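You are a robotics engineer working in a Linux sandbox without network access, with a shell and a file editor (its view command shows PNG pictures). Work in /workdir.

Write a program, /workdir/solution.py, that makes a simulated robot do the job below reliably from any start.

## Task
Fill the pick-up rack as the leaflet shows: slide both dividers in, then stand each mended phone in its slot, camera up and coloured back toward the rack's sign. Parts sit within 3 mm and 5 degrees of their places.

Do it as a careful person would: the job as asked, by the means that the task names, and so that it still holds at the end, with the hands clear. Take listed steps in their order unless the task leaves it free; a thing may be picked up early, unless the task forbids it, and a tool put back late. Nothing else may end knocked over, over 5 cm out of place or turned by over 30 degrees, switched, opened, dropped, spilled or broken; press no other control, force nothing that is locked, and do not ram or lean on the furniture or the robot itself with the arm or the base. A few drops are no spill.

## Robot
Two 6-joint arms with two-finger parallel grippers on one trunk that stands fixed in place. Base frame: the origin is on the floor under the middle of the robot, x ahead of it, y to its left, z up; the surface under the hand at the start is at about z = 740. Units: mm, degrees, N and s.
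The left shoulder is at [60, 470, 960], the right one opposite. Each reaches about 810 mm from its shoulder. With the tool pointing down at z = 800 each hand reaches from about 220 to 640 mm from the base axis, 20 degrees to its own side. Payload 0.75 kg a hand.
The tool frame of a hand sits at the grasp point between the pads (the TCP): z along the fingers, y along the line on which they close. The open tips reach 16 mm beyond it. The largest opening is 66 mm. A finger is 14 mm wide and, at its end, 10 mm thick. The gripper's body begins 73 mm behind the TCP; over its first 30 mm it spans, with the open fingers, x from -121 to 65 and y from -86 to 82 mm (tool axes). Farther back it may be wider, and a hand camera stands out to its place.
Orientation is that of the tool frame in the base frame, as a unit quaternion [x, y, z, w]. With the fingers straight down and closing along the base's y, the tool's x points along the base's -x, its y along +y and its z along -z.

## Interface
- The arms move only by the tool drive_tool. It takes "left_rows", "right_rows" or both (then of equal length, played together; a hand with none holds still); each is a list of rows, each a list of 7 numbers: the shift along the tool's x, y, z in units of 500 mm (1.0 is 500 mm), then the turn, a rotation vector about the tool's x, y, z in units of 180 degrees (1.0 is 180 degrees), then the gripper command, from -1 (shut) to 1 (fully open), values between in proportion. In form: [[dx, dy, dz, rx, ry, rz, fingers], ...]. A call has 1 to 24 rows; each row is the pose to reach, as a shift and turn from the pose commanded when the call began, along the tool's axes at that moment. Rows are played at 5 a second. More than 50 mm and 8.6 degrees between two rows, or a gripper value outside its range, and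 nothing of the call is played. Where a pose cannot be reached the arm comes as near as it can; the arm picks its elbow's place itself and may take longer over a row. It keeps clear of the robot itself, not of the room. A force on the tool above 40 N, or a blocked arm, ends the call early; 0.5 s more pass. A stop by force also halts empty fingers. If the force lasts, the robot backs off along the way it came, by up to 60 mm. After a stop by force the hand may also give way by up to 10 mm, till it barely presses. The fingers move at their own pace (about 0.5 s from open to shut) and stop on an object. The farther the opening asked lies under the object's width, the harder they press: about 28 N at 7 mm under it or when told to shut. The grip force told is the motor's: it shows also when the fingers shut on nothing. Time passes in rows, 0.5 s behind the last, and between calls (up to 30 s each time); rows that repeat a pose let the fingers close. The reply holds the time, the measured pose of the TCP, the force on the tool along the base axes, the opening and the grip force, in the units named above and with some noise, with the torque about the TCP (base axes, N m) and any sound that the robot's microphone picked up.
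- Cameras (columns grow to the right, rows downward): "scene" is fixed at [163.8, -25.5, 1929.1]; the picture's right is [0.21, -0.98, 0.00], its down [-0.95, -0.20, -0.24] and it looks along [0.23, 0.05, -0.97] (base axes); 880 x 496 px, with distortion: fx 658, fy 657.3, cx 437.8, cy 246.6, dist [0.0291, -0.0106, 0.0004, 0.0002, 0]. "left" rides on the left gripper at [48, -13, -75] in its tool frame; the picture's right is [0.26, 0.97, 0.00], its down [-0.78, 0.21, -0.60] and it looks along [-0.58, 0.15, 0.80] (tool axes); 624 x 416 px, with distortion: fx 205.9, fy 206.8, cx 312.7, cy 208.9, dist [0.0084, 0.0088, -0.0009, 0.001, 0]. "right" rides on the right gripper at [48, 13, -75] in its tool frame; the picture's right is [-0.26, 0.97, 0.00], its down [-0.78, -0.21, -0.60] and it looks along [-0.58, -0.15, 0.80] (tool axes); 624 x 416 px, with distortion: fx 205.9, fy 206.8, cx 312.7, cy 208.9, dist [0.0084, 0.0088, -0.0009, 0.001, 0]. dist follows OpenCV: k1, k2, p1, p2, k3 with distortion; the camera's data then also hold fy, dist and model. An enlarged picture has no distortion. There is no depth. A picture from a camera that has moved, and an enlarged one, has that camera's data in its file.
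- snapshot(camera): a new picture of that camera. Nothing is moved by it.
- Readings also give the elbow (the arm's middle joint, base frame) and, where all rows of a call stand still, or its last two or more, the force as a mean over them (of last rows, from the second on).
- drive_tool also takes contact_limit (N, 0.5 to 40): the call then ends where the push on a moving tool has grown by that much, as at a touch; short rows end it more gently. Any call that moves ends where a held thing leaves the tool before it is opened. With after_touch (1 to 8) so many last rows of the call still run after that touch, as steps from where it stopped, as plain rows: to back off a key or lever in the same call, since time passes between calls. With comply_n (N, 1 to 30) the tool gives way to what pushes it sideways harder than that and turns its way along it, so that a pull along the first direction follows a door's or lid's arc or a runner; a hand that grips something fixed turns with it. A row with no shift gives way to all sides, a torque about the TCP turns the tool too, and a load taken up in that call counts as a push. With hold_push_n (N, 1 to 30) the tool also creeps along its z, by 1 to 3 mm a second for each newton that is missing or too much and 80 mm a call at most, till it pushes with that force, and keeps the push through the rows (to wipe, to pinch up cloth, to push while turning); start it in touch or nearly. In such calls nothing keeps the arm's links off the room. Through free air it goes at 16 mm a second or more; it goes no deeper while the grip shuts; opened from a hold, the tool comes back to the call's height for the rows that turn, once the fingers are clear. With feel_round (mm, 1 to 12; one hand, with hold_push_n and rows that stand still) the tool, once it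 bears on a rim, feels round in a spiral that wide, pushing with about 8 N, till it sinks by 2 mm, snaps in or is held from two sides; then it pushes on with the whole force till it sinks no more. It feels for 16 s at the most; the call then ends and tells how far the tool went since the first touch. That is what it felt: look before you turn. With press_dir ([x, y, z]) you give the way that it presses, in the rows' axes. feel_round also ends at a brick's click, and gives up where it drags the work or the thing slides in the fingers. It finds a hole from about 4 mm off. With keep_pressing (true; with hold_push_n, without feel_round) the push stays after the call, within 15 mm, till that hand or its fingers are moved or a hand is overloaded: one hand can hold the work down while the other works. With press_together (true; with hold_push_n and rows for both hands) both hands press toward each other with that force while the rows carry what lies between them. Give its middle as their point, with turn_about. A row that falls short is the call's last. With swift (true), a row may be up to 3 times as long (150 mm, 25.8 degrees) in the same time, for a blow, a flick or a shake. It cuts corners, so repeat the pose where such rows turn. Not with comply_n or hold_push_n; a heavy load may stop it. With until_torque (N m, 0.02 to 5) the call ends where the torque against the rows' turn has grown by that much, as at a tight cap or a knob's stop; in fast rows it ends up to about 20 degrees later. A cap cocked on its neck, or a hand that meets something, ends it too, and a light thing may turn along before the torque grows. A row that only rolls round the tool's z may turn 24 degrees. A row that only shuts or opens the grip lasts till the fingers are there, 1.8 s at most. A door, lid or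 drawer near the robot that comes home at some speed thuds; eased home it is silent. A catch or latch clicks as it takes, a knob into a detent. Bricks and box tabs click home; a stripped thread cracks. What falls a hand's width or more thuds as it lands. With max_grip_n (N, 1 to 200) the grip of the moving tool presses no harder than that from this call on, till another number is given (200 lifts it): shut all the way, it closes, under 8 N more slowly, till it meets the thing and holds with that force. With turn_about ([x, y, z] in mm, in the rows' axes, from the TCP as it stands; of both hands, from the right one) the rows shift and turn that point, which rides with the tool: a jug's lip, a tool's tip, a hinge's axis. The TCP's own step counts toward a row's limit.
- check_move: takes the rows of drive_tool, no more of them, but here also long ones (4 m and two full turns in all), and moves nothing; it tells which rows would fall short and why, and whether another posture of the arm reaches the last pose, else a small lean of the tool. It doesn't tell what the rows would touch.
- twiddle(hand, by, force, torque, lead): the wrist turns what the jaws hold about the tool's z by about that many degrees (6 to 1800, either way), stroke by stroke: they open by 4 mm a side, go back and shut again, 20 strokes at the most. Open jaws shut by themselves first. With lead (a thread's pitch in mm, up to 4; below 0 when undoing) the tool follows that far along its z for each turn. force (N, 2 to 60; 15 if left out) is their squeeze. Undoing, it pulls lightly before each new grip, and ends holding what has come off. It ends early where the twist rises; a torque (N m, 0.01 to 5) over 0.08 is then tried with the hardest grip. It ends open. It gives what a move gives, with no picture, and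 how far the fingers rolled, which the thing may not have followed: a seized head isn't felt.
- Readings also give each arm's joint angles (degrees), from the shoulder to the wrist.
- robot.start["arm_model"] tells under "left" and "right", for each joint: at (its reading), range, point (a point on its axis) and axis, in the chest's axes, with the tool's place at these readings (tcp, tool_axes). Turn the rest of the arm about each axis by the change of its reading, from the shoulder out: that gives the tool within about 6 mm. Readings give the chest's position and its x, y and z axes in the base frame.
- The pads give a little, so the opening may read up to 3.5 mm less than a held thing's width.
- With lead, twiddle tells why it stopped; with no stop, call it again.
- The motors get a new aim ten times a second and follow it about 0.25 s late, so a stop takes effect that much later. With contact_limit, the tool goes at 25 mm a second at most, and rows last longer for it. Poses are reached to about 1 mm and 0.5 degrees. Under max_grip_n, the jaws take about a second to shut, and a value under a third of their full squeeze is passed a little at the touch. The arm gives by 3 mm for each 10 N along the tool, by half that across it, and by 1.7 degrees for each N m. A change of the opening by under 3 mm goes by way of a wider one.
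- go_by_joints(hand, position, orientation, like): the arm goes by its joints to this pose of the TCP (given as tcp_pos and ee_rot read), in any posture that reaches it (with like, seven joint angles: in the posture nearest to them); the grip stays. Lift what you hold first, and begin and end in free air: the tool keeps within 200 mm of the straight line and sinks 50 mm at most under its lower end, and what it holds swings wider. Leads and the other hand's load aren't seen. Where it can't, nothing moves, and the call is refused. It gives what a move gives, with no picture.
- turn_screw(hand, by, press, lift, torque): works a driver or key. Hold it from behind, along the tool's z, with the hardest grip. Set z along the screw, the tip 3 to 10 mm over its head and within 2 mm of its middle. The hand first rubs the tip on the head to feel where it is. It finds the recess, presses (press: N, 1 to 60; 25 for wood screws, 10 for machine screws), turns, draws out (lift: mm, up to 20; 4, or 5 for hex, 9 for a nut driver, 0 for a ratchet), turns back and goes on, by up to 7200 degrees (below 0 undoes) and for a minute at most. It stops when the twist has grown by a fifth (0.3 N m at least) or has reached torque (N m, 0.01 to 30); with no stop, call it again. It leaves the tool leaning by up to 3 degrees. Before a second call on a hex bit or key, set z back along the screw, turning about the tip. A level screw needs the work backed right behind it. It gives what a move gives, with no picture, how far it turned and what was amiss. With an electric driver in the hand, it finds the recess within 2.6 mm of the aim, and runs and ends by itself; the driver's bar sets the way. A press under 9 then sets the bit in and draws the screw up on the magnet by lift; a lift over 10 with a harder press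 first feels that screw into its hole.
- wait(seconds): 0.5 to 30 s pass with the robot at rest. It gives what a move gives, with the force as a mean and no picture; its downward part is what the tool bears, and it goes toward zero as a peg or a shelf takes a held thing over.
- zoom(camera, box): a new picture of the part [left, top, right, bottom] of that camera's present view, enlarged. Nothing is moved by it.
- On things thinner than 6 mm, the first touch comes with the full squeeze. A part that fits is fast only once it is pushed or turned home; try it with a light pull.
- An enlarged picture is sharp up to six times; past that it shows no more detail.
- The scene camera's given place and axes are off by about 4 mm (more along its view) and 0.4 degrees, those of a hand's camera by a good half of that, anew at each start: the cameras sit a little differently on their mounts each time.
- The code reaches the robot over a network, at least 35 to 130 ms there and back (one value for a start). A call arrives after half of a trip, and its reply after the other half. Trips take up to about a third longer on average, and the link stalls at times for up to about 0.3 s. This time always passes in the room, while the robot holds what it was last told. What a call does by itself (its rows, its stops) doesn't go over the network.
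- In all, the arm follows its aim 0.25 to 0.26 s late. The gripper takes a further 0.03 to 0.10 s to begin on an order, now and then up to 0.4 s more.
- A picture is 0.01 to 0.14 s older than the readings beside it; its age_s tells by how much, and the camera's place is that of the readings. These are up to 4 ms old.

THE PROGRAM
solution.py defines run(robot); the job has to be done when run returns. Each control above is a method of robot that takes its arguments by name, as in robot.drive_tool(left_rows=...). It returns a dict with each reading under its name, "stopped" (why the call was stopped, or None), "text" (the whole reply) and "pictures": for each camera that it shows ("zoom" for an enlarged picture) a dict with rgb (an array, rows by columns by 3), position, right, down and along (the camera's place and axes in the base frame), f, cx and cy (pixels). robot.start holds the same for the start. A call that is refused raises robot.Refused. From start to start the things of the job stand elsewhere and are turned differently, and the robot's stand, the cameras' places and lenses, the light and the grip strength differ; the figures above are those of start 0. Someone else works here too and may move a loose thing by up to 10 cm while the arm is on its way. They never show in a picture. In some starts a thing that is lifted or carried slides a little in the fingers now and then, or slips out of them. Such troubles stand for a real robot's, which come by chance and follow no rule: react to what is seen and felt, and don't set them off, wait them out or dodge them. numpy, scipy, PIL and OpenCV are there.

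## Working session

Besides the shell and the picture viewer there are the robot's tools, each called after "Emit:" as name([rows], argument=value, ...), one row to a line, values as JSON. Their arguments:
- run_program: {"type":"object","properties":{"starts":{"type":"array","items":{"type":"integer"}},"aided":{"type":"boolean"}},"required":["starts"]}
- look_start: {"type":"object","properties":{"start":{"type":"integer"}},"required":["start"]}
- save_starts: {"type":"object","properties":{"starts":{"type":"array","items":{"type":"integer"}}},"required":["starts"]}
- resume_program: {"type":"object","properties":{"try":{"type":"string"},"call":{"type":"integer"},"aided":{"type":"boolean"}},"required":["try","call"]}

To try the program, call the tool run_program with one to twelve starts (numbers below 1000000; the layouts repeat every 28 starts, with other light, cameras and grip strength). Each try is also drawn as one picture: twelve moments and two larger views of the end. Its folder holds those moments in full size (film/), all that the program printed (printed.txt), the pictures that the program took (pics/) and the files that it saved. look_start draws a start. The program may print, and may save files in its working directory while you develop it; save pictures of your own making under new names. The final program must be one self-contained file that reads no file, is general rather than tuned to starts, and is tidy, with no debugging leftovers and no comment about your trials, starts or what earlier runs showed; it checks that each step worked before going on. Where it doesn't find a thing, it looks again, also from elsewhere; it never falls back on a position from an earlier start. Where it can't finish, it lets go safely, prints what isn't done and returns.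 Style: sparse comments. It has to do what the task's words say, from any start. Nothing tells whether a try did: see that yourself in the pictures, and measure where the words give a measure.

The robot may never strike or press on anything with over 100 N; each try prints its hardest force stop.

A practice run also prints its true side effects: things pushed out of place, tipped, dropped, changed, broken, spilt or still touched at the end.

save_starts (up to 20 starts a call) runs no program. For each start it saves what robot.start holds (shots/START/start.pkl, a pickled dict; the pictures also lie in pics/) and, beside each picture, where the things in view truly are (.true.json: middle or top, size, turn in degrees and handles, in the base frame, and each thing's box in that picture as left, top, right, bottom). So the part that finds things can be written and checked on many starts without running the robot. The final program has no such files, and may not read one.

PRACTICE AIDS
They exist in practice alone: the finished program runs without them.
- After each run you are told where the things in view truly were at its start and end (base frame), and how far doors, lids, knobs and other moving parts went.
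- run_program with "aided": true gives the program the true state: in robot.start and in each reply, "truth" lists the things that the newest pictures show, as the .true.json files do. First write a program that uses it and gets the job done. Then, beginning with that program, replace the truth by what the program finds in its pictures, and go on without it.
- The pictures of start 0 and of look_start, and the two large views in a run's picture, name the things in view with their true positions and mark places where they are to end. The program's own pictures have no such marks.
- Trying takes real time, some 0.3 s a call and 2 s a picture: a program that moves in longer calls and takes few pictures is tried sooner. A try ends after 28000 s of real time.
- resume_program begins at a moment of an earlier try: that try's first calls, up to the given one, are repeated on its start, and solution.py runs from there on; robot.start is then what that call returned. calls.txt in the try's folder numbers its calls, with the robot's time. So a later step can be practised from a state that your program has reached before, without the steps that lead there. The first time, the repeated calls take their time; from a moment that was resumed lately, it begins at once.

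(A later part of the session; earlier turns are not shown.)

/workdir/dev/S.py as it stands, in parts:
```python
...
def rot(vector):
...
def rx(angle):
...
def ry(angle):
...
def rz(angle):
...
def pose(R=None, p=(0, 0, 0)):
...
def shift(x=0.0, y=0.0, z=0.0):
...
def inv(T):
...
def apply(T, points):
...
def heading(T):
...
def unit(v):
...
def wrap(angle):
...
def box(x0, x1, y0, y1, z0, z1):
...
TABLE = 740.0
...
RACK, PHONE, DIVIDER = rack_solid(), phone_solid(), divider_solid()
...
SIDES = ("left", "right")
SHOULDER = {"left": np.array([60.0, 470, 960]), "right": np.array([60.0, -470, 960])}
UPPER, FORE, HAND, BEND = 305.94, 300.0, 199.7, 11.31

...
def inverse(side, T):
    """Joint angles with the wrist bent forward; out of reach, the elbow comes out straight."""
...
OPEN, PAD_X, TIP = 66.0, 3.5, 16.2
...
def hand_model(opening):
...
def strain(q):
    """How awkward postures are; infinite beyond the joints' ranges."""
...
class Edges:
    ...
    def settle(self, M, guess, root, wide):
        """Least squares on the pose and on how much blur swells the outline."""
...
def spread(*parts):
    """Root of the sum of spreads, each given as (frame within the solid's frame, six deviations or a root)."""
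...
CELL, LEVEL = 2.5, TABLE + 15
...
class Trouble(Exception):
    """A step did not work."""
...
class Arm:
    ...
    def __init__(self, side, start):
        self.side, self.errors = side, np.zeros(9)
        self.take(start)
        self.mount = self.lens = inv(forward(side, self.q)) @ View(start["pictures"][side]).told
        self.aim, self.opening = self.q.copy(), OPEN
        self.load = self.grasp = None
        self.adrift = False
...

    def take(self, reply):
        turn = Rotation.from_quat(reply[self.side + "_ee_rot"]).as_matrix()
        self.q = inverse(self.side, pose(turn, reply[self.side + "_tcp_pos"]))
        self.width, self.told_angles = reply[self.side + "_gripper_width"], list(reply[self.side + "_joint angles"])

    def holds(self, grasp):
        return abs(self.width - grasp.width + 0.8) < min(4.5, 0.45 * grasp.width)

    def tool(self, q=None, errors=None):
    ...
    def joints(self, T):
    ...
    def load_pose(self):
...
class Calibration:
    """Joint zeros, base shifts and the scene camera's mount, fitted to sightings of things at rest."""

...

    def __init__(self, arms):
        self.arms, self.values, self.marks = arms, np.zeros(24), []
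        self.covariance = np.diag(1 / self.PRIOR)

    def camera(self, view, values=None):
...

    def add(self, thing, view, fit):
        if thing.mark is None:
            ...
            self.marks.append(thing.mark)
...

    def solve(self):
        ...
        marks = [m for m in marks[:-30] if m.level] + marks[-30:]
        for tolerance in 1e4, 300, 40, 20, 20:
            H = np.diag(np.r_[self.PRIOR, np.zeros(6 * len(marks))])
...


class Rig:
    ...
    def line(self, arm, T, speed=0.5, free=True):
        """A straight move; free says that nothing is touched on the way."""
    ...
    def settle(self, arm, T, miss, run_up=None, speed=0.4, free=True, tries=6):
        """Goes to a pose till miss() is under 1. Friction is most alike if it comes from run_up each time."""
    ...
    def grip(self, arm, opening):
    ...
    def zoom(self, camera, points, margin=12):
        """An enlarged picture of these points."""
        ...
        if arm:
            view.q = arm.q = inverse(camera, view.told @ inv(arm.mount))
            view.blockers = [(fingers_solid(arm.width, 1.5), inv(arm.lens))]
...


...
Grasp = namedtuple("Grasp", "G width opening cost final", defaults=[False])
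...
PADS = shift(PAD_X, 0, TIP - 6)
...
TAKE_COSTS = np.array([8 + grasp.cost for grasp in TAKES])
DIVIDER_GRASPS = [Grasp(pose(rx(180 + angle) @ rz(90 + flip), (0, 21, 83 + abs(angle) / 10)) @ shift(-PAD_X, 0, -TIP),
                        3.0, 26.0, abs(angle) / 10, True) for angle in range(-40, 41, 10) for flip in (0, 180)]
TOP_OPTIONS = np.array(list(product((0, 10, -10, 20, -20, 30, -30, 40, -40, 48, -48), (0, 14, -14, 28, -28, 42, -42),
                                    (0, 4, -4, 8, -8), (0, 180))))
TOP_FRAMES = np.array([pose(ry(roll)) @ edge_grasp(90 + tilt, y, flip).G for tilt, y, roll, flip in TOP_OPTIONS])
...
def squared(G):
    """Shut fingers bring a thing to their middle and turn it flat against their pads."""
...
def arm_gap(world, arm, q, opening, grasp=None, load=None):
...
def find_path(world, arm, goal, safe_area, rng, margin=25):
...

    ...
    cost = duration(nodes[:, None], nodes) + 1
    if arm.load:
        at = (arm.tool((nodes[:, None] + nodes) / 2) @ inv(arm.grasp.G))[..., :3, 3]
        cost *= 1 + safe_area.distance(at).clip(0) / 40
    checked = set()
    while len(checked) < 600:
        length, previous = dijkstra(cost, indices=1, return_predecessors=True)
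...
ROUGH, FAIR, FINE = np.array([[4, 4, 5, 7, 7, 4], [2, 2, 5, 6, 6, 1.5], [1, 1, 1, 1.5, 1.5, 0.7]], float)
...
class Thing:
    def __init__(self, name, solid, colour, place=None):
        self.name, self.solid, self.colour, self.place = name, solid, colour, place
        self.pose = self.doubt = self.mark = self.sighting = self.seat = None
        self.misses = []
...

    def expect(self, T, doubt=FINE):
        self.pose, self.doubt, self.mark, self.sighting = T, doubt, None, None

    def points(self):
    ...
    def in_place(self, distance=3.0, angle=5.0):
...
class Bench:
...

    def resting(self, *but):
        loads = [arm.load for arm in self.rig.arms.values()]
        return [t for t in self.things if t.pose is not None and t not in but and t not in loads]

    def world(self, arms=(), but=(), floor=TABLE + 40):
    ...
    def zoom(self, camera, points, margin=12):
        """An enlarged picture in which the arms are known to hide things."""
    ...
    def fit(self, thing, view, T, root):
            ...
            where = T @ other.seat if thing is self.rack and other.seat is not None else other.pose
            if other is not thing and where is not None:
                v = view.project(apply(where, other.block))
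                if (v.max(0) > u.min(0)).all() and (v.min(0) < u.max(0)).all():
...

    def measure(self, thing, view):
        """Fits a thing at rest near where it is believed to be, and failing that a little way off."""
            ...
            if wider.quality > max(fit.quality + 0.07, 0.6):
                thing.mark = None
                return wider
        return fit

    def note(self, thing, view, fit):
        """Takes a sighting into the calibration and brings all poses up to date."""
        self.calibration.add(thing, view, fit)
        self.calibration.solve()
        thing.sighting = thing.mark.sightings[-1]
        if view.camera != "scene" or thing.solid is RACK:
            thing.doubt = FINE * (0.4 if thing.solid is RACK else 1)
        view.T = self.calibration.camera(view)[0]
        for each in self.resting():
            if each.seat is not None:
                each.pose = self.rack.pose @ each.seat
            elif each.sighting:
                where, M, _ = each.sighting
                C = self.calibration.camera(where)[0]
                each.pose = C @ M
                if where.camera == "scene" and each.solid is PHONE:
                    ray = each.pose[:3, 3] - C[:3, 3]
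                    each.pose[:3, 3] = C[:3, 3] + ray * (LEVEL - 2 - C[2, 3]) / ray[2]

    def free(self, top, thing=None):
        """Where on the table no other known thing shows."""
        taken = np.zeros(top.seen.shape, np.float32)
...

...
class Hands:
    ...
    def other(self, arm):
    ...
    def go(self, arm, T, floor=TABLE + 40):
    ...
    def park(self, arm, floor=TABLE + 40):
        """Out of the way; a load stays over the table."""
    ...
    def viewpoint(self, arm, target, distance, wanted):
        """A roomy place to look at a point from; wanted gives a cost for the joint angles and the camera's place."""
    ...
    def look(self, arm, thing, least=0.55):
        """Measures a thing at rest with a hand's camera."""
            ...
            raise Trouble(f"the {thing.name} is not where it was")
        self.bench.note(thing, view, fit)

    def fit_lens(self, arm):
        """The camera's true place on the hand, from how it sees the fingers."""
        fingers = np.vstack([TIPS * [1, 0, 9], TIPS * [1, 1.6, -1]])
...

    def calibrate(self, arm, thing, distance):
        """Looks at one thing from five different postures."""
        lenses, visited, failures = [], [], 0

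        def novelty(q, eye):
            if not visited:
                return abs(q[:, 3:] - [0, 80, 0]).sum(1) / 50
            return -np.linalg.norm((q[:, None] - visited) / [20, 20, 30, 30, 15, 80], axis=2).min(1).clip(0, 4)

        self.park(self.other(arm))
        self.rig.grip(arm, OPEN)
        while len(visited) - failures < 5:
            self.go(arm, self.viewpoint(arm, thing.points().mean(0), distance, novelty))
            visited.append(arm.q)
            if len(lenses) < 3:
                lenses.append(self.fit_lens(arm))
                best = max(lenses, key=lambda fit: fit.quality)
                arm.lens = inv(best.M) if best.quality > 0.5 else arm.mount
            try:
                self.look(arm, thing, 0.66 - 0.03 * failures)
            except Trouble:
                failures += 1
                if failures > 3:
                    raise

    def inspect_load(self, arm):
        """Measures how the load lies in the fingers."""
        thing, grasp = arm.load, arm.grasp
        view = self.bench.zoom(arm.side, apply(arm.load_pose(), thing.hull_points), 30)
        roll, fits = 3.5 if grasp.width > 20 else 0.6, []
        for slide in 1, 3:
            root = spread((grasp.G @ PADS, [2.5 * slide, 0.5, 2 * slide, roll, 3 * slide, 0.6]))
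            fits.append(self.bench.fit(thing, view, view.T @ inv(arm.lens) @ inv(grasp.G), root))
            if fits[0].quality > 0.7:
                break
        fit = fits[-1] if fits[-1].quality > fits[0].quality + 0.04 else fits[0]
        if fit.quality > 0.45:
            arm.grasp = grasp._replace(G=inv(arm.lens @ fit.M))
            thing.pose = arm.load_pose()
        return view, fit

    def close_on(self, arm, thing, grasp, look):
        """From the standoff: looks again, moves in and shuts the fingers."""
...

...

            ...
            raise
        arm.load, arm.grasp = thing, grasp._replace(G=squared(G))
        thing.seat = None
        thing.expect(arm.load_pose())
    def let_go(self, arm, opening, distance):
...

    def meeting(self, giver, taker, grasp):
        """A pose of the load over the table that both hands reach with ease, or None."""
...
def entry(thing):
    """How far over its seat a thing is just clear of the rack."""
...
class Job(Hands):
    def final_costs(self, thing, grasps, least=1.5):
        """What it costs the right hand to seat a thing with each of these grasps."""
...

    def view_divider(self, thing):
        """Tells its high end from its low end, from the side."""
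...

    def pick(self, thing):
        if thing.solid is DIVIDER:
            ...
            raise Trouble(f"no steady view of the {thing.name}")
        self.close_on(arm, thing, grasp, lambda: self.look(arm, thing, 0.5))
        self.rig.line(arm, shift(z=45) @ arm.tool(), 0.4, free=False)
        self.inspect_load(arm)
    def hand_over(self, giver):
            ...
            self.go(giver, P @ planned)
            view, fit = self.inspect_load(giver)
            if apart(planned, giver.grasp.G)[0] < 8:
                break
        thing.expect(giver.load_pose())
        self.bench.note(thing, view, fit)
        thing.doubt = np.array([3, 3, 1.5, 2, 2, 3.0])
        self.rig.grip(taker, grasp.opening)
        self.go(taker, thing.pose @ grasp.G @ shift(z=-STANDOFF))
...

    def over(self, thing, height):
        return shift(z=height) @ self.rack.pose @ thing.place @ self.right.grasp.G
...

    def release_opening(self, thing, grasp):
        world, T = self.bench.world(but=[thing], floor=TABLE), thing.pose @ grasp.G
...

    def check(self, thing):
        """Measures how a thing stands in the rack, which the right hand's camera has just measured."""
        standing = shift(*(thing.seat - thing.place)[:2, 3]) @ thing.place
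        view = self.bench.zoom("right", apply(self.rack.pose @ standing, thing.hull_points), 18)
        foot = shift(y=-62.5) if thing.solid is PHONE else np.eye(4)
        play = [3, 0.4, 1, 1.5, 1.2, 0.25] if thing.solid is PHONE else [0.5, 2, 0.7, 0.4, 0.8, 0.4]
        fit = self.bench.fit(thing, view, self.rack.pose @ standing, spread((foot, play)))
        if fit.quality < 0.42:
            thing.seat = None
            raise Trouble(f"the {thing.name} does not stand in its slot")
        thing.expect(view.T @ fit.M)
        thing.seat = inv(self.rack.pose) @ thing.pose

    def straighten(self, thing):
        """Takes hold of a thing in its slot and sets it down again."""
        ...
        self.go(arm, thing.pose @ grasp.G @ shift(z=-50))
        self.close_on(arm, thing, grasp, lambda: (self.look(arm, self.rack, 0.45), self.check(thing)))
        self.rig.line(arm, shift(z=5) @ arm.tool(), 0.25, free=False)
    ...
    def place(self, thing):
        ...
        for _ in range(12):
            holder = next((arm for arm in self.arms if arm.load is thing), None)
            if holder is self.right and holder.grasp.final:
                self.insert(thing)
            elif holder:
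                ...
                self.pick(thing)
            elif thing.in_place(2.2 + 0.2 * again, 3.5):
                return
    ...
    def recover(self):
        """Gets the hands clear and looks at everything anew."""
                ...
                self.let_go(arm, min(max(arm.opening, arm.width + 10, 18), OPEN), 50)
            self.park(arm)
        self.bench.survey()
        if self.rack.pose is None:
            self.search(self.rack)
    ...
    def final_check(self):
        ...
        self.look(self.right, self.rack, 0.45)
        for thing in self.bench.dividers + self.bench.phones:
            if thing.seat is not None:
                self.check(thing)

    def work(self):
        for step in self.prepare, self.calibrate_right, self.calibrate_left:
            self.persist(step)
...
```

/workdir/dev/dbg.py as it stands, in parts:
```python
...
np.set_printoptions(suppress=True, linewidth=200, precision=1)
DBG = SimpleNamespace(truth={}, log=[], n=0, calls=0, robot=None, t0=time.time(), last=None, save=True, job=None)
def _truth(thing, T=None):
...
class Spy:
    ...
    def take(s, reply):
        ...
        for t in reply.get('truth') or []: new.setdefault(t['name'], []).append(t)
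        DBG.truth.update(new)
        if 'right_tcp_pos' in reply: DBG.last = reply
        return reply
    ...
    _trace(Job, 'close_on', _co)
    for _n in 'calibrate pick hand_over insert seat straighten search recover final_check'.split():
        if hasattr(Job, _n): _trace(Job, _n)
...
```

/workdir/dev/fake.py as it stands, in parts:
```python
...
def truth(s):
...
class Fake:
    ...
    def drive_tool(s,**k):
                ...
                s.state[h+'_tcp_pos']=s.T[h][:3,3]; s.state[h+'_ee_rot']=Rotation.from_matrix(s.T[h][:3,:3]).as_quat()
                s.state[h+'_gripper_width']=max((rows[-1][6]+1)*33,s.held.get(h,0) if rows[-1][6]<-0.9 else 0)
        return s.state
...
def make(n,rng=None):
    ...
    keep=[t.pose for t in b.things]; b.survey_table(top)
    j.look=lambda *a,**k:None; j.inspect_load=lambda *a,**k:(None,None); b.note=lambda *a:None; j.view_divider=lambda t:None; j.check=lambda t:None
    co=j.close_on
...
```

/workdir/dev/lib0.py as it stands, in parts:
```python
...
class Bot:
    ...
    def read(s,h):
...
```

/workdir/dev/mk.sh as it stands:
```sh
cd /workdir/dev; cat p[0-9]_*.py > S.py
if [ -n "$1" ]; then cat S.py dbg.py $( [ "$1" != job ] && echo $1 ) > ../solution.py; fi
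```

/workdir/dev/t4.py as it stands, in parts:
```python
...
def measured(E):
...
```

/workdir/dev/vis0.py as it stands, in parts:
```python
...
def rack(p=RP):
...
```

```bash
cd /workdir/dev; cat > ed.py <<'E'
def sub(f, a, b, n=1):
    s=open(f).read(); assert s.count(a)==n, (f,a[:70],s.count(a)); open(f,'w').write(s.replace(a,b))
def cut(f, start, end, new):
    s=open(f).read(); assert s.count(start)==1,(start,s.count(start)); i=s.index(start); j=s.index(end,i+1) if end else len(s); open(f,'w').write(s[:i]+new+s[j:])
E
python3 - <<'E'
from ed import *
f='p6_control.py'
cut(f,'    def take(self, reply):','    def holds','''    def take(self, reply):
        self.told_angles = list(reply[self.side + "_joint angles"])
        self.q = np.delete(self.told_angles, 2)
        self.width, self.upward_force = reply[self.side + "_gripper_width"], reply[self.side + "_wrist_force"][2]

''')
sub(f,'self.load = self.grasp = None','self.load = self.grasp = self.seized = None')
sub(f,'''"""Joint zeros, base shifts and the scene camera's mount, fitted to sightings of things at rest."""''',
'''"""Joint zeros, base shifts and the scene camera's mount, fitted to each arm's sightings of one thing."""''')
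sub(f,'np.zeros(24), []','np.zeros(24), {}')
cut(f,'    def add(self, thing, view, fit):','        for tolerance in','''    def begin(self, arm, thing, view, fit):
        self.values[self.PARTS[arm.side]] = 0
        self.marks[arm.side] = SimpleNamespace(pose=view.T @ fit.M, level=thing.solid is RACK, sightings=[])
        self.add(arm, view, fit)

    def add(self, arm, view, fit):
        mark, far = self.marks[arm.side], view.camera == "scene"
        own = [0.2] * 3 + [0.05] * 3 if mark.level else [0.3] * 3 + ([4, 4, 0.3] if far else [0.7, 1.2, 0.2])
        ray = pose(rot(np.degrees(np.cross([0, 0, 1], unit(fit.M[:3, 3])))))
        seen = [0.5, 0.5, 6 if mark.level else 15, 0.03, 0.03, 0.03] if far else [0.8] * 3 + [0.2] * 3
        root = spread((inv(fit.M) @ ray, seen), (np.eye(4), own))
        mark.sightings.append((view, fit.M, inv(root @ root.T + 4 * inv(fit.information + 1e-3 * np.eye(6)))))
        self.solve()
        view.T = self.camera(view)[0]

    def solve(self):
        marks = list(self.marks.values())
''')
sub(f,'view.q = arm.q = inverse(camera, view.told @ inv(arm.mount))','view.q = arm.q')

f='p8_bench.py'
sub(f,'self.pose = self.doubt = self.mark = self.sighting = self.seat = None','self.pose = self.doubt = self.home = self.seat = None')
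sub(f,'self.pose, self.doubt, self.mark, self.sighting = T, doubt, None, None','self.pose, self.doubt = T, doubt')
sub(f,'''            if arm.load:
                arm.load.pose = arm.load_pose()
''','')
sub(f,'''    def resting(self, *but):
        loads = [arm.load for arm in self.rig.arms.values()]
        return [t for t in self.things if t.pose is not None and t not in but and t not in loads]
''','''    def holder(self, thing):
        return next((arm for arm in self.rig.arms.values() if arm.load is thing), None)

    def resting(self, *but):
        return [t for t in self.things if t.pose is not None and t not in but and not self.holder(t)]
''')
sub(f,'''            if other is not thing and where is not None:
''','''            if self.holder(other):
                where = self.holder(other).load_pose()
            if other is not thing and where is not None:
''')
sub(f,'''                thing.mark = None
''','')
cut(f,'    def note(self, thing, view, fit):','    def free(','''    def note(self, thing, view, fit):
        thing.pose = view.T @ fit.M
        if thing is self.rack:
            thing.doubt = 0.4 * FINE
            for each in self.things:
                if each.seat is not None:
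                    each.pose = thing.pose @ each.seat
        elif view.camera != "scene":
            thing.doubt = FINE
        elif thing.solid is PHONE:
            ray = thing.pose[:3, 3] - view.T[:3, 3]
            thing.pose[:3, 3] = view.T[:3, 3] + ray * (LEVEL - 2 - view.T[2, 3]) / ray[2]

    def from_above(self, thing):
        view = self.zoom("scene", thing.points(), 10)
        fit = self.measure(thing, view)
        if fit.quality < 0.5:
            raise Trouble(f"the {thing.name} is not where it was")
        return view, fit

''')
sub(f,'''        loads = [arm.load for arm in self.rig.arms.values()]
        loose = [t for t in self.phones + self.dividers if t.seat is None and t not in loads]
''','''        loose = [t for t in self.phones + self.dividers if t.seat is None and not self.holder(t)]
''')

f='p9_job.py'
sub(f,'''        self.bench.note(thing, view, fit)

    def fit_lens''','''        self.bench.note(thing, view, fit)
        return view, fit

    def fit_lens''')
cut(f,'    def calibrate(self, arm, thing, distance):','    def close_on','''    def calibrate(self, arm, thing, distance):
        """Looks at one thing from five different postures; the scene camera shows that it stayed put."""
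        lenses, visited, failures, calibration = [], [], 0, self.rig.calibration

        def novelty(q, eye):
            if not visited:
                return abs(q[:, 3:] - [0, 80, 0]).sum(1) / 50
            return -np.linalg.norm((q[:, None] - visited) / [20, 20, 30, 30, 15, 80], axis=2).min(1).clip(0, 4)

        above, before = self.bench.from_above(thing)
        calibration.begin(arm, thing, above, before)
        self.bench.note(thing, above, before)
        self.rig.grip(arm, OPEN)
        while len(visited) - failures < 5:
            self.go(arm, self.viewpoint(arm, thing.points().mean(0), distance, novelty))
            visited.append(arm.q)
            if len(lenses) < 3:
                lenses.append(self.fit_lens(arm))
                best = max(lenses, key=lambda fit: fit.quality)
                arm.lens = inv(best.M) if best.quality > 0.5 else arm.mount
            try:
                view, fit = self.look(arm, thing, 0.66 - 0.03 * failures)
                calibration.add(arm, view, fit)
                self.bench.note(thing, view, fit)
            except Trouble:
                failures += 1
                if failures > 3:
                    raise
        self.park(arm)
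        after = self.bench.from_above(thing)[1]
        bearings = [unit(apply(fit.M, thing.block).mean(0)) for fit in (before, after)]
        if np.linalg.norm(bearings[0] - bearings[1]) * after.M[2, 3] > 3:
            raise Trouble(f"the {thing.name} has moved")

    def inspect_load(self, arm):
        """Measures how the load lies in the fingers: as it was seized, slid a little, or turned a long way."""
        thing, grasp = arm.load, arm.grasp
        view = self.bench.zoom(arm.side, apply(arm.load_pose(), thing.hull_points), 30)

        def attempt(slide, turn=0):
            G = arm.seized @ PADS @ pose(ry(turn)) @ inv(PADS)
            root = spread((G @ PADS, [1.2 * slide, 0.8, slide, 3.5 if grasp.width > 20 else 0.6, 1.3 * slide, 0.6]))
            return self.bench.fit(thing, view, view.T @ inv(arm.lens) @ inv(G), root)

        still, fit = attempt(1), attempt(6)
        if max(still.quality, fit.quality) < 0.55:
            view = self.bench.zoom(arm.side, apply(arm.tool(), box(-90, 90, -50, 50, -20, 120)))
            fit = max((attempt(7, turn) for turn in range(-80, 81, 20)), key=lambda fit: fit.quality)
        slid = fit.quality > still.quality + 0.04
        fit = fit if slid else still
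        if fit.quality < 0.4:
            arm.seized = None
            raise Trouble(f"the {thing.name} lies askew in the {arm.side} hand")
        arm.grasp = grasp._replace(G=inv(arm.lens @ fit.M))
        if slid:
            arm.seized = arm.grasp.G
        thing.pose = arm.load_pose()

''')
sub(f,'''        arm.load, arm.grasp = thing, grasp._replace(G=squared(G))
''','''        arm.load, arm.seized = thing, squared(G)
        arm.grasp = grasp._replace(G=arm.seized)
''')
sub(f,'''    def meeting(self, giver''','''    def put_back(self, arm):
        """Lays the load down where it was found, as low and as flat as the grip allows."""
        thing, G = arm.load, arm.grasp.G
        level = thing.home[2, 3] - 4
        hand = hand_model(round(arm.grasp.opening))
        tilts = self.rng.normal(size=(1500, 3)) * [1, 1, 0.2] * self.rng.choice([1, 12, 35], (1500, 1))
        faces = self.rng.choice([0, 180], (1500, 2))
        face = np.eye(3) if thing.solid is PHONE else ry(90)
        P = np.array([pose(rz(heading(thing.home) + a) @ rot(tilt) @ ry(b) @ face, thing.home[:3, 3])
                      for tilt, (a, b) in zip(tilts, faces)])
        lowest = apply(P, np.vstack([thing.block, apply(G, hand.solid.points)]))[..., 2].min(1)
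        P[:, 2, 3] += level + 2 - lowest
        q = arm.joints(np.array([P @ G, shift(z=50) @ P @ G, P @ G @ shift(z=-40)]))
        cost = strain(q).max(0) + (P[:, 2, 3] - level) / 2 + faces[:, 1] / 20
        world = self.bench.world([self.other(arm)], floor=TABLE - 30)
        for k in np.argsort(cost)[:np.isfinite(cost).sum()]:
            if arm_gap(world, arm, q[:, k], arm.grasp.opening).min() > 0:
                self.go(arm, shift(z=50) @ P[k] @ G)
                self.rig.line(arm, P[k] @ G, 0.2, free=False)
                self.let_go(arm, arm.grasp.opening, 40)
                return thing.expect(thing.home, ROUGH)
        raise Trouble(f"no way to lay the {thing.name} down")

    def meeting(self, giver''')
cut(f,'    def view_divider(self, thing):','    def pick(','''    def go_beside(self, thing):
        """Takes the right hand's camera to where it sees the side of a divider."""
        others = [apply(inv(thing.pose), t.pose[:3, 3]) for t in self.bench.resting(thing) if t.solid is DIVIDER]
        sides = [-np.sign(p[0]) for p in others if np.linalg.norm(p) < 70] or [1, -1]

        def wanted(q, eye):
            return 20 * np.clip(0.6 - np.max([s * unit(apply(inv(thing.pose), eye))[:, 0] for s in sides], 0), 0, 1)

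        self.park(self.left)
        self.go(self.right, self.viewpoint(self.right, thing.points().mean(0), 240, wanted))

    def view_divider(self, thing):
        """Tells its high end from its low end."""
        self.go_beside(thing)
        view = self.bench.zoom("right", thing.points(), 30)
        root = np.diag([3, 5, 2, 0.5, 2, 1.5])
        fit = max((self.bench.fit(thing, view, thing.pose @ pose(rz(flip)), root) for flip in (0, 180)),
                  key=lambda fit: fit.quality)
        if fit.quality < 0.5:
            raise Trouble(f"the {thing.name} is not where it was")
        self.bench.note(thing, view, fit)

''')
sub(f,'''        self.close_on(arm, thing, grasp, lambda: self.look(arm, thing, 0.5))
''','''        thing.home = thing.pose if thing.home is None else thing.home
        self.close_on(arm, thing, grasp, lambda: self.look(arm, thing, 0.5))
''')
sub(f,'''            view, fit = self.inspect_load(giver)
''','''            self.inspect_load(giver)
''')
sub(f,'''        thing.expect(giver.load_pose())
        self.bench.note(thing, view, fit)
        thing.doubt = np.array([3, 3, 1.5, 2, 2, 3.0])
''','''        thing.expect(giver.load_pose(), np.array([4, 4, 4, 2, 2, 2.0]))
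''')
cut(f,'    def over(self, thing, height):','    def release_opening','''    def over(self, thing, offset):
        """The tool's pose that holds the load so far off its seat, in the rack's axes."""
        return self.rack.pose @ shift(*offset) @ thing.place @ self.right.grasp.G

    def foot_error(self, thing, offset):
        foot = np.array([[0, -52, 0], [0, 52, 0]] if thing.solid is DIVIDER else [[-22, -62.5, 0], [22, -62.5, 0]])
        return apply(inv(self.rack.pose) @ self.right.load_pose(), foot) - apply(thing.place, foot) - offset

    def hover(self, thing, offset, tolerance, free):
        self.rig.settle(self.right, self.over(thing, offset),
                        lambda: abs(self.foot_error(thing, offset) / tolerance).max(),
                        self.over(thing, np.add(offset, [0, 0, 11])), 0.3, free)

    def lower(self, thing, offset, patience):
        """One step down; False if the load bears on something. Long steps against a rim would tip the rack."""
        self.rig.line(self.right, self.over(thing, offset), 0.25, free=False)
        short = self.foot_error(thing, offset)[:, 2].mean() - patience
        return short < (3.5 if self.right.upward_force > 12 else 8)

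    def sight(self):
        self.inspect_load(self.right)
        self.look(self.right, self.rack, 0.45)

    def insert(self, thing):
        arm, rim, divider = self.right, entry(thing), thing.solid is DIVIDER
        self.park(self.left)
        self.go(arm, self.over(thing, (0, 0, rim + 25)))
        for attempt, (across, along) in enumerate(((0, 0), (0, 2.5), (1.5, 0), (-1.5, 0), (0, 5))):
            self.sight()
            if self.final_costs(thing, [arm.grasp], -2)[0] == np.inf:
                arm.grasp = arm.grasp._replace(final=False)
                return
            x, y = (across, -3 - along) if divider else (0, across)
            self.hover(thing, (x, y, rim + 8), [0.9, 2.2, 3.5] if divider else [3, 1.2, 3.5], True)
            steps = [(x, y, rim - 9), (x, y, rim - 19)]
            if divider:
                # Keep off the rack's back wall first, then off its lower front wall.
                steps += [(0, 1 + along, height) for height in (44, 27, 17)]
            if all(self.lower(thing, step, attempt / 2) for step in steps + [(0, 0, 5)]):
                return self.seat(thing)
            self.rig.line(arm, self.over(thing, (x, y, rim + 25)), 0.3, free=False)
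        raise Trouble(f"the {thing.name} does not go in")

    def seat(self, thing):
        """Sets the load down in the middle of its slot, lets go and measures how it stands."""
        arm, phone = self.right, thing.solid is PHONE
        for attempt in range(4 if phone else 1):
            if phone:
                self.sight()
                if attempt and abs(self.foot_error(thing, 0).mean(0) / [0.9, 1.3, 4]).max() < 1 + 0.3 * attempt:
                    break
                self.hover(thing, (0, 0, 5), [0.9, 1.5, 4], False)
            self.rig.line(arm, self.over(thing, (0, 0, -2)), 0.2, free=False)
        if self.foot_error(thing, 0)[:, 2].mean() > 8:
            self.rig.line(arm, self.over(thing, (0, 0, entry(thing) + 25)), 0.3, free=False)
            raise Trouble(f"the {thing.name} does not go home")
        thing.seat = inv(self.rack.pose) @ arm.load_pose()
        thing.expect(arm.load_pose())
        self.let_go(arm, self.release_opening(thing, arm.grasp), 45)
        if not phone:
            self.go_beside(thing)
        self.look(arm, self.rack, 0.45)
        self.check(thing)

''')
cut(f,'    def check(self, thing):','    def straighten','''    def check(self, thing):
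        """Measures how a thing stands in the rack, which the right hand's camera has just measured."""
        phone = thing.solid is PHONE
        standing = shift(*(thing.seat - thing.place)[:2, 3] * phone) @ thing.place
        view = self.bench.zoom("right", apply(self.rack.pose @ standing, thing.hull_points), 18)
        foot, play = (shift(y=-62.5), [3, 0.4, 1, 1.5, 1.2, 0.25]) if phone else (np.eye(4), [0.6, 1.2, 2, 0.6, 0.8, 0.4])
        fit = self.bench.fit(thing, view, self.rack.pose @ standing, spread((foot, play)))
        if fit.quality < 0.42:
            thing.seat = None
            raise Trouble(f"the {thing.name} does not stand in its slot")
        thing.expect(view.T @ fit.M)
        thing.seat = inv(self.rack.pose) @ thing.pose

''')
sub(f,'''lambda: (self.look(arm, self.rack, 0.45), self.check(thing)))''','''lambda: self.look(arm, self.rack, 0.45))''')
sub(f,'''            holder = next((arm for arm in self.arms if arm.load is thing), None)
            if holder is self.right and holder.grasp.final:
''','''            holder = self.bench.holder(thing)
            if holder and holder.seized is None:
                self.put_back(holder)
                self.recover()
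            elif holder is self.right and holder.grasp.final:
''')
sub(f,'''            elif thing.in_place(2.2 + 0.2 * again, 3.5):''','''            elif thing.in_place(2.2 + 0.2 * again if thing.solid is PHONE else 3, 3.5):''')
sub(f,'''        for thing in self.bench.dividers + self.bench.phones:
            if thing.seat is not None:
                self.check(thing)
''','''        for thing in self.bench.phones:
            if thing.seat is not None:
                self.check(thing)
''')
sub(f,'''        for step in self.prepare, self.calibrate_right, self.calibrate_left:''','''        for step in self.prepare, self.calibrate_right, self.calibrate_left, self.bench.survey:''')
sub(f,'''            try:
                self.park(arm)
            except''','''            try:
                if arm.load:
                    self.put_back(arm)
                self.park(arm)
            except''')
f='p7_plan.py'
cut(f,'DIVIDER_GRASPS =','TOP_OPTIONS','''DIVIDER_GRASPS = [Grasp(pose(rx(180 + angle) @ rz(90 + flip), (0, 21, 83 + abs(angle) / 10)) @ shift(-PAD_X, 0, -TIP),
                        3.0, 26.0, abs(angle) / 10 + cost, True)
                  for angle in range(-40, 41, 10) for flip, cost in ((0, 6), (180, 0))]
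''')
f='dbg.py'
sub(f,"        DBG.truth.update(new)\n","""        for k, v in new.items():
            old = DBG.rest.setdefault(k, v)
            if k != 'rack divider' and 'mailer' not in k and k not in DBG.held() and np.linalg.norm(np.subtract(old[0]['centre'], v[0]['centre'])) + abs(wrap(old[0]['yaw'] - v[0]['yaw'])) * (v[0]['tilt'] < 45) > 3.5:
                print('  MOVED c%d' % DBG.calls, k, old[0]['centre'], old[0]['yaw'], '->', v[0]['centre'], v[0]['yaw'], 'tilt', v[0]['tilt']); DBG.rest[k] = v
            elif k in DBG.held(): DBG.rest[k] = v
        DBG.truth.update(new)
""")
sub(f,"save=True, job=None)","save=True, job=None, rest={}, held=lambda: [a.load.colour + ' mended phone' for a in (DBG.job.arms if DBG.job else []) if a.load])")
sub(f,"'calibrate pick hand_over","'calibrate put_back pick hand_over")
E
sh mk.sh; python3 -c "
from S import *
for g in DIVIDER_GRASPS[8:10]: print(g.cost, apply(g.G,[48,13,-75]))
"; python3 -m pyflakes S.py 2>/dev/null | head
```

```text
6.0 [-13.  -23.5 174.2]
0.0 [ 13.   65.5 174.2]
```

```bash
cd /workdir/dev; sh mk.sh job; sed -i 's/j.inspect_load=lambda \*a,\*\*k:(None,None)/j.inspect_load=lambda *a,**k:None; j.go_beside=lambda t:None/' fake.py; python3 - <<'E'
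from ed import *
sub('fake.py',"                s.state[h+'_gripper_width']","                s.state[h+'_joint angles']=np.insert(inverse(h,s.T[h]),2,0)\n                s.state[h+'_gripper_width']")
E
cat t17.py; timeout 300 python3 t17.py 1 2>&1 | tail -15
```

```text
from fake import *
import sys,builtins
S.print=lambda *a,**k:None
for n in map(int,sys.argv[1:]):
    j,r=make(n); t0=time.time(); out=[]
    for a in j.arms: j.park(a,860)
    ho=j.hand_over; cnt=[0]
    def h(*a): cnt[0]+=1; return ho(*a)
    j.hand_over=h
    for t in [t for g in [j.bench.dividers]+j.bench.rows for t in sorted(g,key=j.reach,reverse=True)]:
        if t.pose is None: out.append('?'); continue
        cnt[0]=0
        try: j.place(t); out.append(str(cnt[0])+'E'*(j.right.grasp.width>20))
        except Trouble as e:
            import traceback; fr=traceback.extract_tb(e.__traceback__)
            out.append('[%s: %s @%s]'%(t.name,e,'>'.join(f.name for f in fr[1:] if f.name not in('h',))))
            for a in j.arms: a.load=None; a.q=a.aim=a.joints(PARK[a.side]); r.T[a.side]=PARK[a.side]; r.state[a.side+'_tcp_pos']=PARK[a.side][:3,3]; r.state[a.side+'_ee_rot']=Rotation.from_matrix(PARK[a.side][:3,:3]).as_quat()
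            t.expect(j.rack.pose@t.place); t.seat=t.place
    print(n,' '.join(out),'rows',r.rows,'calls',r.calls,'cpu',round(time.time()-t0),flush=True)
    ~~~~~~~~~^^^^^^^^^^^^^^^^^
  File "/workdir/dev/S.py", line 1354, in park
    self.go(arm, T, floor)
    ~~~~~~~^^^^^^^^^^^^^^^
  File "/workdir/dev/S.py", line 1342, in go
    if not self.rig.drive(arm, find_path(world, arm, arm.joints(T), over_table, self.rng), speed):
           ~~~~~~~~~~~~~~^^^^^^^^^^^^^^^^^^^^^^^^^^^^^^^^^^^^^^^^^^^^^^^^^^^^^^^^^^^^^^^^^^^^^^^^
  File "/workdir/dev/S.py", line 875, in drive
    stopped = self.send(arm, aims[chunk])
  File "/workdir/dev/S.py", line 839, in send
    reply = self.robot.drive_tool(**{arm.side + "_rows": rows})
  File "/workdir/dev/fake.py", line 21, in drive_tool
    d=apart(a,b); assert d[0]<50 and d[1]<8.6,d
                         ^^^^^^^^^^^^^^^^^^^^
AssertionError: (np.float64(720.9730755618599), np.float64(1.1200638631795736))
```

```bash
cd /workdir/dev; python3 - <<'E'
from fake import *
for n in range(14):
    st=pickle.load(open(f'/workdir/shots/{n}/start.pkl','rb'))
    print(n,[ (np.delete(st[h+'_joint angles'],2)-inverse(h,pose(Rotation.from_quat(st[h+'_ee_rot']).as_matrix(),st[h+'_tcp_pos']))).round(1).tolist() for h in SIDES], st['chest position'])
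E
sed -n 14,30p fake.py; grep -n "def drive" -A22 p6_control.py | head -30
```

```text
0 [[-89.4, -0.1, 0.0, -0.4, 0.0, -89.4], [0.1, 0.3, -0.4, 0.1, 0.1, 0.2]] [0.2, -0.1, 960.1]
1 [[120.1, 0.1, -0.1, 0.0, 0.0, 120.0], [-0.1, -0.1, 0.1, 0.0, 0.1, -0.2]] [0.7, -0.4, 958.4]
2 [[109.6, 0.0, -0.1, -0.0, 0.1, 109.4], [0.2, 0.1, -0.0, -0.1, 0.0, 0.1]] [0.0, 0.4, 960.6]
3 [[104.2, -0.0, 0.3, 0.2, -0.3, 104.0], [-0.1, 0.2, -0.3, 0.0, 0.1, -0.1]] [0.3, 1.1, 958.8]
4 [[110.9, 0.2, -0.4, -0.1, 0.1, 110.8], [0.1, 0.1, 0.2, -0.0, -0.2, 0.1]] [1.3, 0.0, 959.7]
5 [[106.9, 0.3, -0.5, -0.0, 0.1, 106.7], [-0.0, -0.1, 0.1, 0.1, 0.1, -0.0]] [-0.9, 0.3, 960.5]
6 [[128.2, -0.1, 0.4, 0.1, -0.3, 128.0], [0.2, -0.0, 0.1, -0.1, -0.2, 0.1]] [0.4, -0.4, 959.8]
7 [[87.2, 0.1, -0.2, 0.1, 0.1, 87.2], [-0.1, 0.2, -0.2, 0.0, 0.2, -0.1]] [-0.4, -0.2, 960.6]
8 [[110.2, 0.2, -0.5, 0.2, 0.2, 109.8], [-0.2, 0.1, -0.1, -0.0, -0.1, -0.2]] [0.1, 0.4, 960.4]
9 [[-44.0, 0.3, -0.3, -0.2, 0.1, -44.1], [-0.1, 0.0, -0.1, 0.0, 0.1, -0.2]] [0.7, 0.2, 959.5]
10 [[105.2, 0.4, -0.6, 0.2, 0.4, 105.0], [-0.0, -0.0, 0.1, 0.0, -0.1, -0.3]] [-0.5, 0.6, 959.5]
11 [[125.8, 0.1, -0.1, 0.1, 0.1, 125.6], [-0.0, 0.2, -0.4, -0.0, 0.2, -0.0]] [-0.1, -0.8, 959.5]
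12 [[112.7, 0.3, -0.6, -0.2, 0.3, 112.4], [0.0, 0.0, -0.2, 0.1, 0.1, -0.2]] [-0.4, -0.2, 959.4]
13 [[106.1, 0.1, -0.3, -0.2, 0.1, 106.2], [-0.0, 0.0, -0.2, 0.1, 0.3, -0.0]] [0.1, -0.2, 960.5]
    def drive_tool(s,**k):
        for h in SIDES:
            rows=k.get(h+'_rows')
            if rows:
                R=np.array(rows)[:,:6]*([500]*3+[180]*3); P=[np.eye(4)]+[twist(r) for r in R]
                assert len(rows)<=24
                for a,b in zip(P,P[1:]):
                    d=apart(a,b); assert d[0]<50 and d[1]<8.6,d
                s.T[h]=s.T[h]@P[-1]; s.rows+=len(rows); s.calls+=1
                s.state[h+'_tcp_pos']=s.T[h][:3,3]; s.state[h+'_ee_rot']=Rotation.from_matrix(s.T[h][:3,:3]).as_quat()
                s.state[h+'_joint angles']=np.insert(inverse(h,s.T[h]),2,0)
                s.state[h+'_gripper_width']=max((rows[-1][6]+1)*33,s.held.get(h,0) if rows[-1][6]<-0.9 else 0)
        return s.state
    held={}
def make(n,rng=None):
    r=Fake(n); j=Job(r); b=j.bench; tr=truth(n)
    for a in j.arms: a.lag[:]=0; a.learn_lag=lambda *x:None
201:    def drive(self, arm, path, speed=1.0, free=True):
202-        """Follows joint angles, easing in and out. Returns why it was stopped, if so."""
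203-        before = arm.q.copy()
204-        fine = subdivide(np.vstack([arm.q, path]), 0.4)
205-        aims, way = arm.aims(fine[1:])
206-        done = np.cumsum(row_lengths(arm.side, fine))
207-        asked = np.cumsum(row_lengths(arm.side, np.vstack([arm.aim, aims])))
208-        picks, i = [], -1
209-        while i < len(aims) - 1:
210-            at, led = (done[i], asked[i]) if picks else (0, 0)
211-            step = min(speed, 0.35 + 0.8 * at, 0.12 + 0.55 * (done[-1] - at))
212-            i = max(i + 1, min(np.searchsorted(done, at + step), np.searchsorted(asked, led + 1)) - 1)
213-            picks.append(i)
214-        for chunk in np.array_split(picks, (len(picks) - 1) // 21 + 1):
215-            stopped = self.send(arm, aims[chunk])
216-            if stopped:
217-                return stopped
218-        if free and not arm.adrift:
219-            arm.learn_lag(before, way)
220-        return None
221-
222-    def line(self, arm, T, speed=0.5, free=True):
223-        """A straight move; free says that nothing is touched on the way."""
```

```bash
cd /workdir/dev; python3 - <<'E'
from ed import *
sub('p6_control.py','self.q = np.delete(self.told_angles, 2)','self.q = np.delete(self.told_angles, 2) * MIRROR[self.side]')
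sub('p3_arm.py','UPPER, FORE, HAND, BEND =','MIRROR = {"left": np.array([-1, 1, 1, -1, 1, -1]), "right": np.ones(6)}\nUPPER, FORE, HAND, BEND =')
sub('fake.py',"np.insert(inverse(h,s.T[h]),2,0)","np.insert(inverse(h,s.T[h])*MIRROR[h],2,0)")
E
sh mk.sh job; python3 - <<'E'
from S import *
import pickle
L=[e for e in pickle.load(open('/workdir/runs/014_start1/log.pkl','rb')) if 'reply' in e]
for s in SIDES:
    d=np.array([np.delete(e['reply'][s+'_joint angles'],2)*MIRROR[s]-inverse(s,pose(Rotation.from_quat(e['reply'][s+'_ee_rot']).as_matrix(), e['reply'][s+'_tcp_pos'])) for e in L]); print(abs(d).max(0).round(2), max(abs(e['reply'][s+'_joint angles'][2]) for e in L))
E
timeout 300 python3 t17.py 1 2>&1 | tail -5
```

```text
[0.29 0.49 0.96 0.34 0.52 0.49] 0.0
[0.31 0.53 0.86 0.44 0.49 0.42] 0.0
1 0 0 1 1 1 1 1 1 2 1 1 rows 2040 calls 375 cpu 15
```

Emit:
run_program(starts=[1,5,10], aided=true)

```text
start 1: the program ran to its end; ended at 269 s after 253 calls; force stops 1, the hardest at 40 N; side effects: none; picture: runs/015_start1/film.png
truly, at the start (base frame, mm): pick-up rack middle [518.0, -257.0, 788.0], turned -64.0 degrees; rack divider middle [318.0, -81.0, 796.0], turned -59.0 degrees; rack divider middle [338.0, -115.0, 796.0], turned -59.0 degrees; white mended phone middle [362.0, 214.0, 755.0], turned -89.0 degrees; blue mended phone middle [608.0, 239.0, 755.0], turned 82.0 degrees; orange mended phone middle [359.0, 34.0, 755.0], turned -90.0 degrees; green mended phone middle [594.0, 60.0, 755.0], turned -97.0 degrees; pink mended phone middle [364.0, 304.0, 755.0], turned -89.0 degrees; black mended phone middle [615.0, 329.0, 755.0], turned 82.0 degrees; red mended phone middle [360.0, 124.0, 755.0], turned 90.0 degrees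; yellow mended phone middle [601.0, 150.0, 755.0], turned -97.0 degrees; purple mended phone middle [586.0, -30.0, 755.0], turned -93.0 degrees; divider stand middle [329.0, -99.0, 752.0], turned -59.0 degrees; short phone mat middle [361.0, 169.0, 745.0], turned -91.0 degrees
truly, at the end (base frame, mm): pick-up rack middle [525.0, -254.0, 788.0], turned -61.0 degrees; rack divider middle [297.0, -22.0, 755.0], turned -99.0 degrees; rack divider middle [343.0, -130.0, 796.0], turned -38.0 degrees; white mended phone middle [362.0, 214.0, 755.0], turned -89.0 degrees; blue mended phone middle [608.0, 239.0, 755.0], turned 82.0 degrees; orange mended phone middle [359.0, 34.0, 755.0], turned -90.0 degrees; green mended phone middle [594.0, 60.0, 755.0], turned -97.0 degrees; pink mended phone middle [364.0, 304.0, 755.0], turned -89.0 degrees; black mended phone middle [615.0, 329.0, 755.0], turned 82.0 degrees; red mended phone middle [360.0, 124.0, 755.0], turned 90.0 degrees; yellow mended phone middle [601.0, 150.0, 755.0], turned -97.0 degrees; purple mended phone middle [586.0, -30.0, 755.0], turned -93.0 degrees; mailer right front ear middle [317.0, 705.0, 741.0], turned to -0.0 degrees (shut 90.0, open 0.0); mailer right outer wall middle [405.0, 694.0, 741.0], turned to -0.0 degrees (shut 90.0, open 0.0); mailer right wall top middle [405.0, 658.0, 741.0], turned to 0.0 degrees (shut 90.0, open 0.0); mailer front wall middle [316.0, 825.0, 741.0], turned to 0.0 degrees (shut 90.0, open 0.0)
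truly, parts that move: mailer right front ear turns from 90 (shut) to 0 (open) degrees: -0 at the start, -0 to -0 on the way, -0 at the end; mailer right outer wall turns from 90 (shut) to 0 (open) degrees: -0 at the start, -0 to -0 on the way, -0 at the end; mailer right wall top turns from 90 (shut) to 0 (open) degrees: 0 at the start, 0 to 0 on the way, 0 at the end; mailer front wall turns from 90 (shut) to 0 (open) degrees: 0 at the start, 0 to 0 on the way, 0 at the end; mailer right inner wall turns from 90 (shut) to 0 (open) degrees: 0 at the start, 0 to 0 on the way, 0 at the end
Trying again: no way to pass the right divider on.
Trying again: no way to pass the right divider on.
Trying again: no way to pass the right divider on.
Trying again: no way to pass the right divider on.
Trying again: no way to pass the right divider on.
Trying again: no way to pass the right divider on.
Giving up: no way to pass the right divider on.
Not in place: left divider, right divider, white phone, blue phone, orange phone, green phone, pink phone, black phone, red phone, yellow phone, purple phone.
calls 253 real 432 sim 269.2

start 5: the program ran to its end; ended at 341 s after 365 calls; force stops 0; side effects: none; picture: runs/015_start5/film.png
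truly, at the start (base frame, mm): pick-up rack middle [471.0, -333.0, 788.0], turned -56.0 degrees; rack divider middle [351.0, -79.0, 796.0], turned -115.0 degrees; rack divider middle [334.0, -116.0, 796.0], turned -115.0 degrees; white mended phone middle [351.0, 183.0, 755.0], turned -88.0 degrees; blue mended phone middle [513.0, 184.0, 755.0], turned 87.0 degrees; orange mended phone middle [351.0, 3.0, 755.0], turned -89.0 degrees; green mended phone middle [513.0, 4.0, 755.0], turned -92.0 degrees; pink mended phone middle [330.0, 287.0, 755.0], turned 93.0 degrees; black mended phone middle [472.0, 270.0, 755.0], turned 88.0 degrees; red mended phone middle [351.0, 93.0, 755.0], turned 91.0 degrees; yellow mended phone middle [513.0, 94.0, 755.0], turned -92.0 degrees; purple mended phone middle [514.0, -86.0, 755.0], turned -88.0 degrees; short phone mat middle [351.0, 138.0, 745.0], turned -90.0 degrees; long phone mat middle [513.0, 94.0, 745.0], turned -90.0 degrees; divider stand middle [342.0, -99.0, 752.0], turned -115.0 degrees; charger middle [328.0, 384.0, 750.0], turned -94.0 degrees
truly, at the end (base frame, mm): pick-up rack middle [487.0, -321.0, 788.0], turned -60.0 degrees; rack divider middle [355.0, -80.0, 770.0], turned 65.0 degrees; rack divider middle [507.0, -358.0, 800.0], turned -61.0 degrees; white mended phone middle [351.0, 183.0, 755.0], turned -88.0 degrees; blue mended phone middle [513.0, 184.0, 755.0], turned 87.0 degrees; orange mended phone middle [351.0, 4.0, 755.0], turned -90.0 degrees; green mended phone middle [513.0, 4.0, 755.0], turned -92.0 degrees; pink mended phone middle [330.0, 287.0, 755.0], turned 93.0 degrees; black mended phone middle [472.0, 270.0, 755.0], turned 88.0 degrees; red mended phone middle [351.0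, 93.0, 755.0], turned 91.0 degrees; yellow mended phone middle [513.0, 94.0, 755.0], turned -92.0 degrees; purple mended phone middle [514.0, -86.0, 755.0], turned -88.0 degrees; mailer right front ear middle [317.0, 655.0, 741.0], turned to -0.0 degrees (shut 90.0, open 0.0); mailer front wall middle [316.0, 775.0, 741.0], turned to 0.0 degrees (shut 90.0, open 0.0); mailer right outer wall middle [405.0, 644.0, 741.0], turned to -0.0 degrees (shut 90.0, open 0.0); mailer middle [405.0, 775.0, 741.0], turned -90.0 degrees
truly, parts that move: mailer right front ear turns from 90 (shut) to 0 (open) degrees: -0 at the start, -0 to -0 on the way, -0 at the end; mailer front wall turns from 90 (shut) to 0 (open) degrees: 0 at the start, 0 to 0 on the way, 0 at the end; mailer right outer wall turns from 90 (shut) to 0 (open) degrees: -0 at the start, -0 to -0 on the way, -0 at the end; mailer right inner wall turns from 90 (shut) to 0 (open) degrees: 0 at the start, 0 to 0 on the way, 0 at the end; mailer right wall top turns from 90 (shut) to 0 (open) degrees: 0 at the start, 0 to 0 on the way, 0 at the end
Trying again: the right divider is not where it was.
Trying again: the right divider is not where it was.
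Trying again: the left divider does not go in.
Trying again: no way to pass the left divider on.
Trying again: no way to pass the left divider on.
Trying again: no way to pass the left divider on.
Trying again: no way to pass the left divider on.
Trying again: no way to pass the left divider on.
Giving up: no way to pass the left divider on.
Not in place: left divider, white phone, blue phone, orange phone, green phone, pink phone, black phone, red phone, yellow phone, purple phone.
calls 365 real 566 sim 340.6

start 10: the program ran to its end; ended at 550 s after 464 calls; force stops 0; side effects: none; picture: runs/015_start10/film.png
truly, at the start (base frame, mm): pick-up rack middle [494.0, -357.0, 788.0], turned -24.0 degrees; rack divider middle [346.0, -165.0, 796.0], turned -105.0 degrees; rack divider middle [335.0, -203.0, 796.0], turned -105.0 degrees; white mended phone middle [315.0, 178.0, 755.0], turned -68.0 degrees; blue mended phone middle [599.0, 174.0, 755.0], turned 76.0 degrees; orange mended phone middle [356.0, -14.0, 755.0], turned -91.0 degrees; green mended phone middle [566.0, -3.0, 755.0], turned -103.0 degrees; pink mended phone middle [315.0, 282.0, 753.0], turned 95.0 degrees; black mended phone middle [616.0, 263.0, 755.0], turned 76.0 degrees; red mended phone middle [360.0, 76.0, 755.0], turned 89.0 degrees; yellow mended phone middle [582.0, 86.0, 755.0], turned -103.0 degrees; purple mended phone middle [620.0, -159.0, 746.0], turned 144.0 degrees; short phone mat middle [361.0, 121.0, 745.0], turned -92.0 degrees; divider stand middle [340.0, -186.0, 752.0], turned -105.0 degrees; long phone mat middle [582.0, 86.0, 745.0], turned -101.0 degrees; charger middle [328.0, 384.0, 750.0], turned -94.0 degrees
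truly, at the end (base frame, mm): pick-up rack middle [490.0, -356.0, 788.0], turned -23.0 degrees; rack divider middle [529.0, -372.0, 800.0], turned -23.0 degrees; rack divider middle [451.0, -339.0, 800.0], turned -23.0 degrees; white mended phone middle [429.0, -287.0, 846.0], turned -23.0 degrees; blue mended phone middle [507.0, -319.0, 846.0], turned -24.0 degrees; orange mended phone middle [582.0, -352.0, 846.0], turned -23.0 degrees; green mended phone middle [566.0, -3.0, 755.0], turned -103.0 degrees; pink mended phone middle [315.0, 283.0, 753.0], turned 95.0 degrees; black mended phone middle [616.0, 263.0, 755.0], turned 76.0 degrees; red mended phone middle [360.0, 76.0, 755.0], turned 89.0 degrees; yellow mended phone middle [582.0, 86.0, 755.0], turned -103.0 degrees; purple mended phone middle [620.0, -159.0, 746.0], turned 144.0 degrees; mailer right front ear middle [317.0, 655.0, 741.0], turned to -0.0 degrees (shut 90.0, open 0.0); mailer front wall middle [316.0, 775.0, 741.0], turned to 0.0 degrees (shut 90.0, open 0.0); mailer right outer wall middle [405.0, 644.0, 741.0], turned to -0.0 degrees (shut 90.0, open 0.0); mailer middle [405.0, 775.0, 741.0], turned -90.0 degrees
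truly, parts that move: mailer right front ear turns from 90 (shut) to 0 (open) degrees: -0 at the start, -0 to -0 on the way, -0 at the end; mailer front wall turns from 90 (shut) to 0 (open) degrees: 0 at the start, 0 to 0 on the way, 0 at the end; mailer right outer wall turns from 90 (shut) to 0 (open) degrees: -0 at the start, -0 to -0 on the way, -0 at the end; mailer right inner wall turns from 90 (shut) to 0 (open) degrees: 0 at the start, 0 to 0 on the way, 0 at the end; mailer right wall top turns from 90 (shut) to 0 (open) degrees: 0 at the start, 0 to 0 on the way, 0 at the end
Trying again: no way to take the black phone to its place.
Trying again: no way to take the black phone to its place.
Trying again: no way to take the black phone to its place.
Trying again: no way to take the black phone to its place.
Trying again: no way to take the black phone to its place.
Trying again: no way to take the black phone to its place.
Giving up: no way to take the black phone to its place.
Not in place: green phone, pink phone, black phone, red phone, yellow phone, purple phone.
calls 464 real 765 sim 533.0
```

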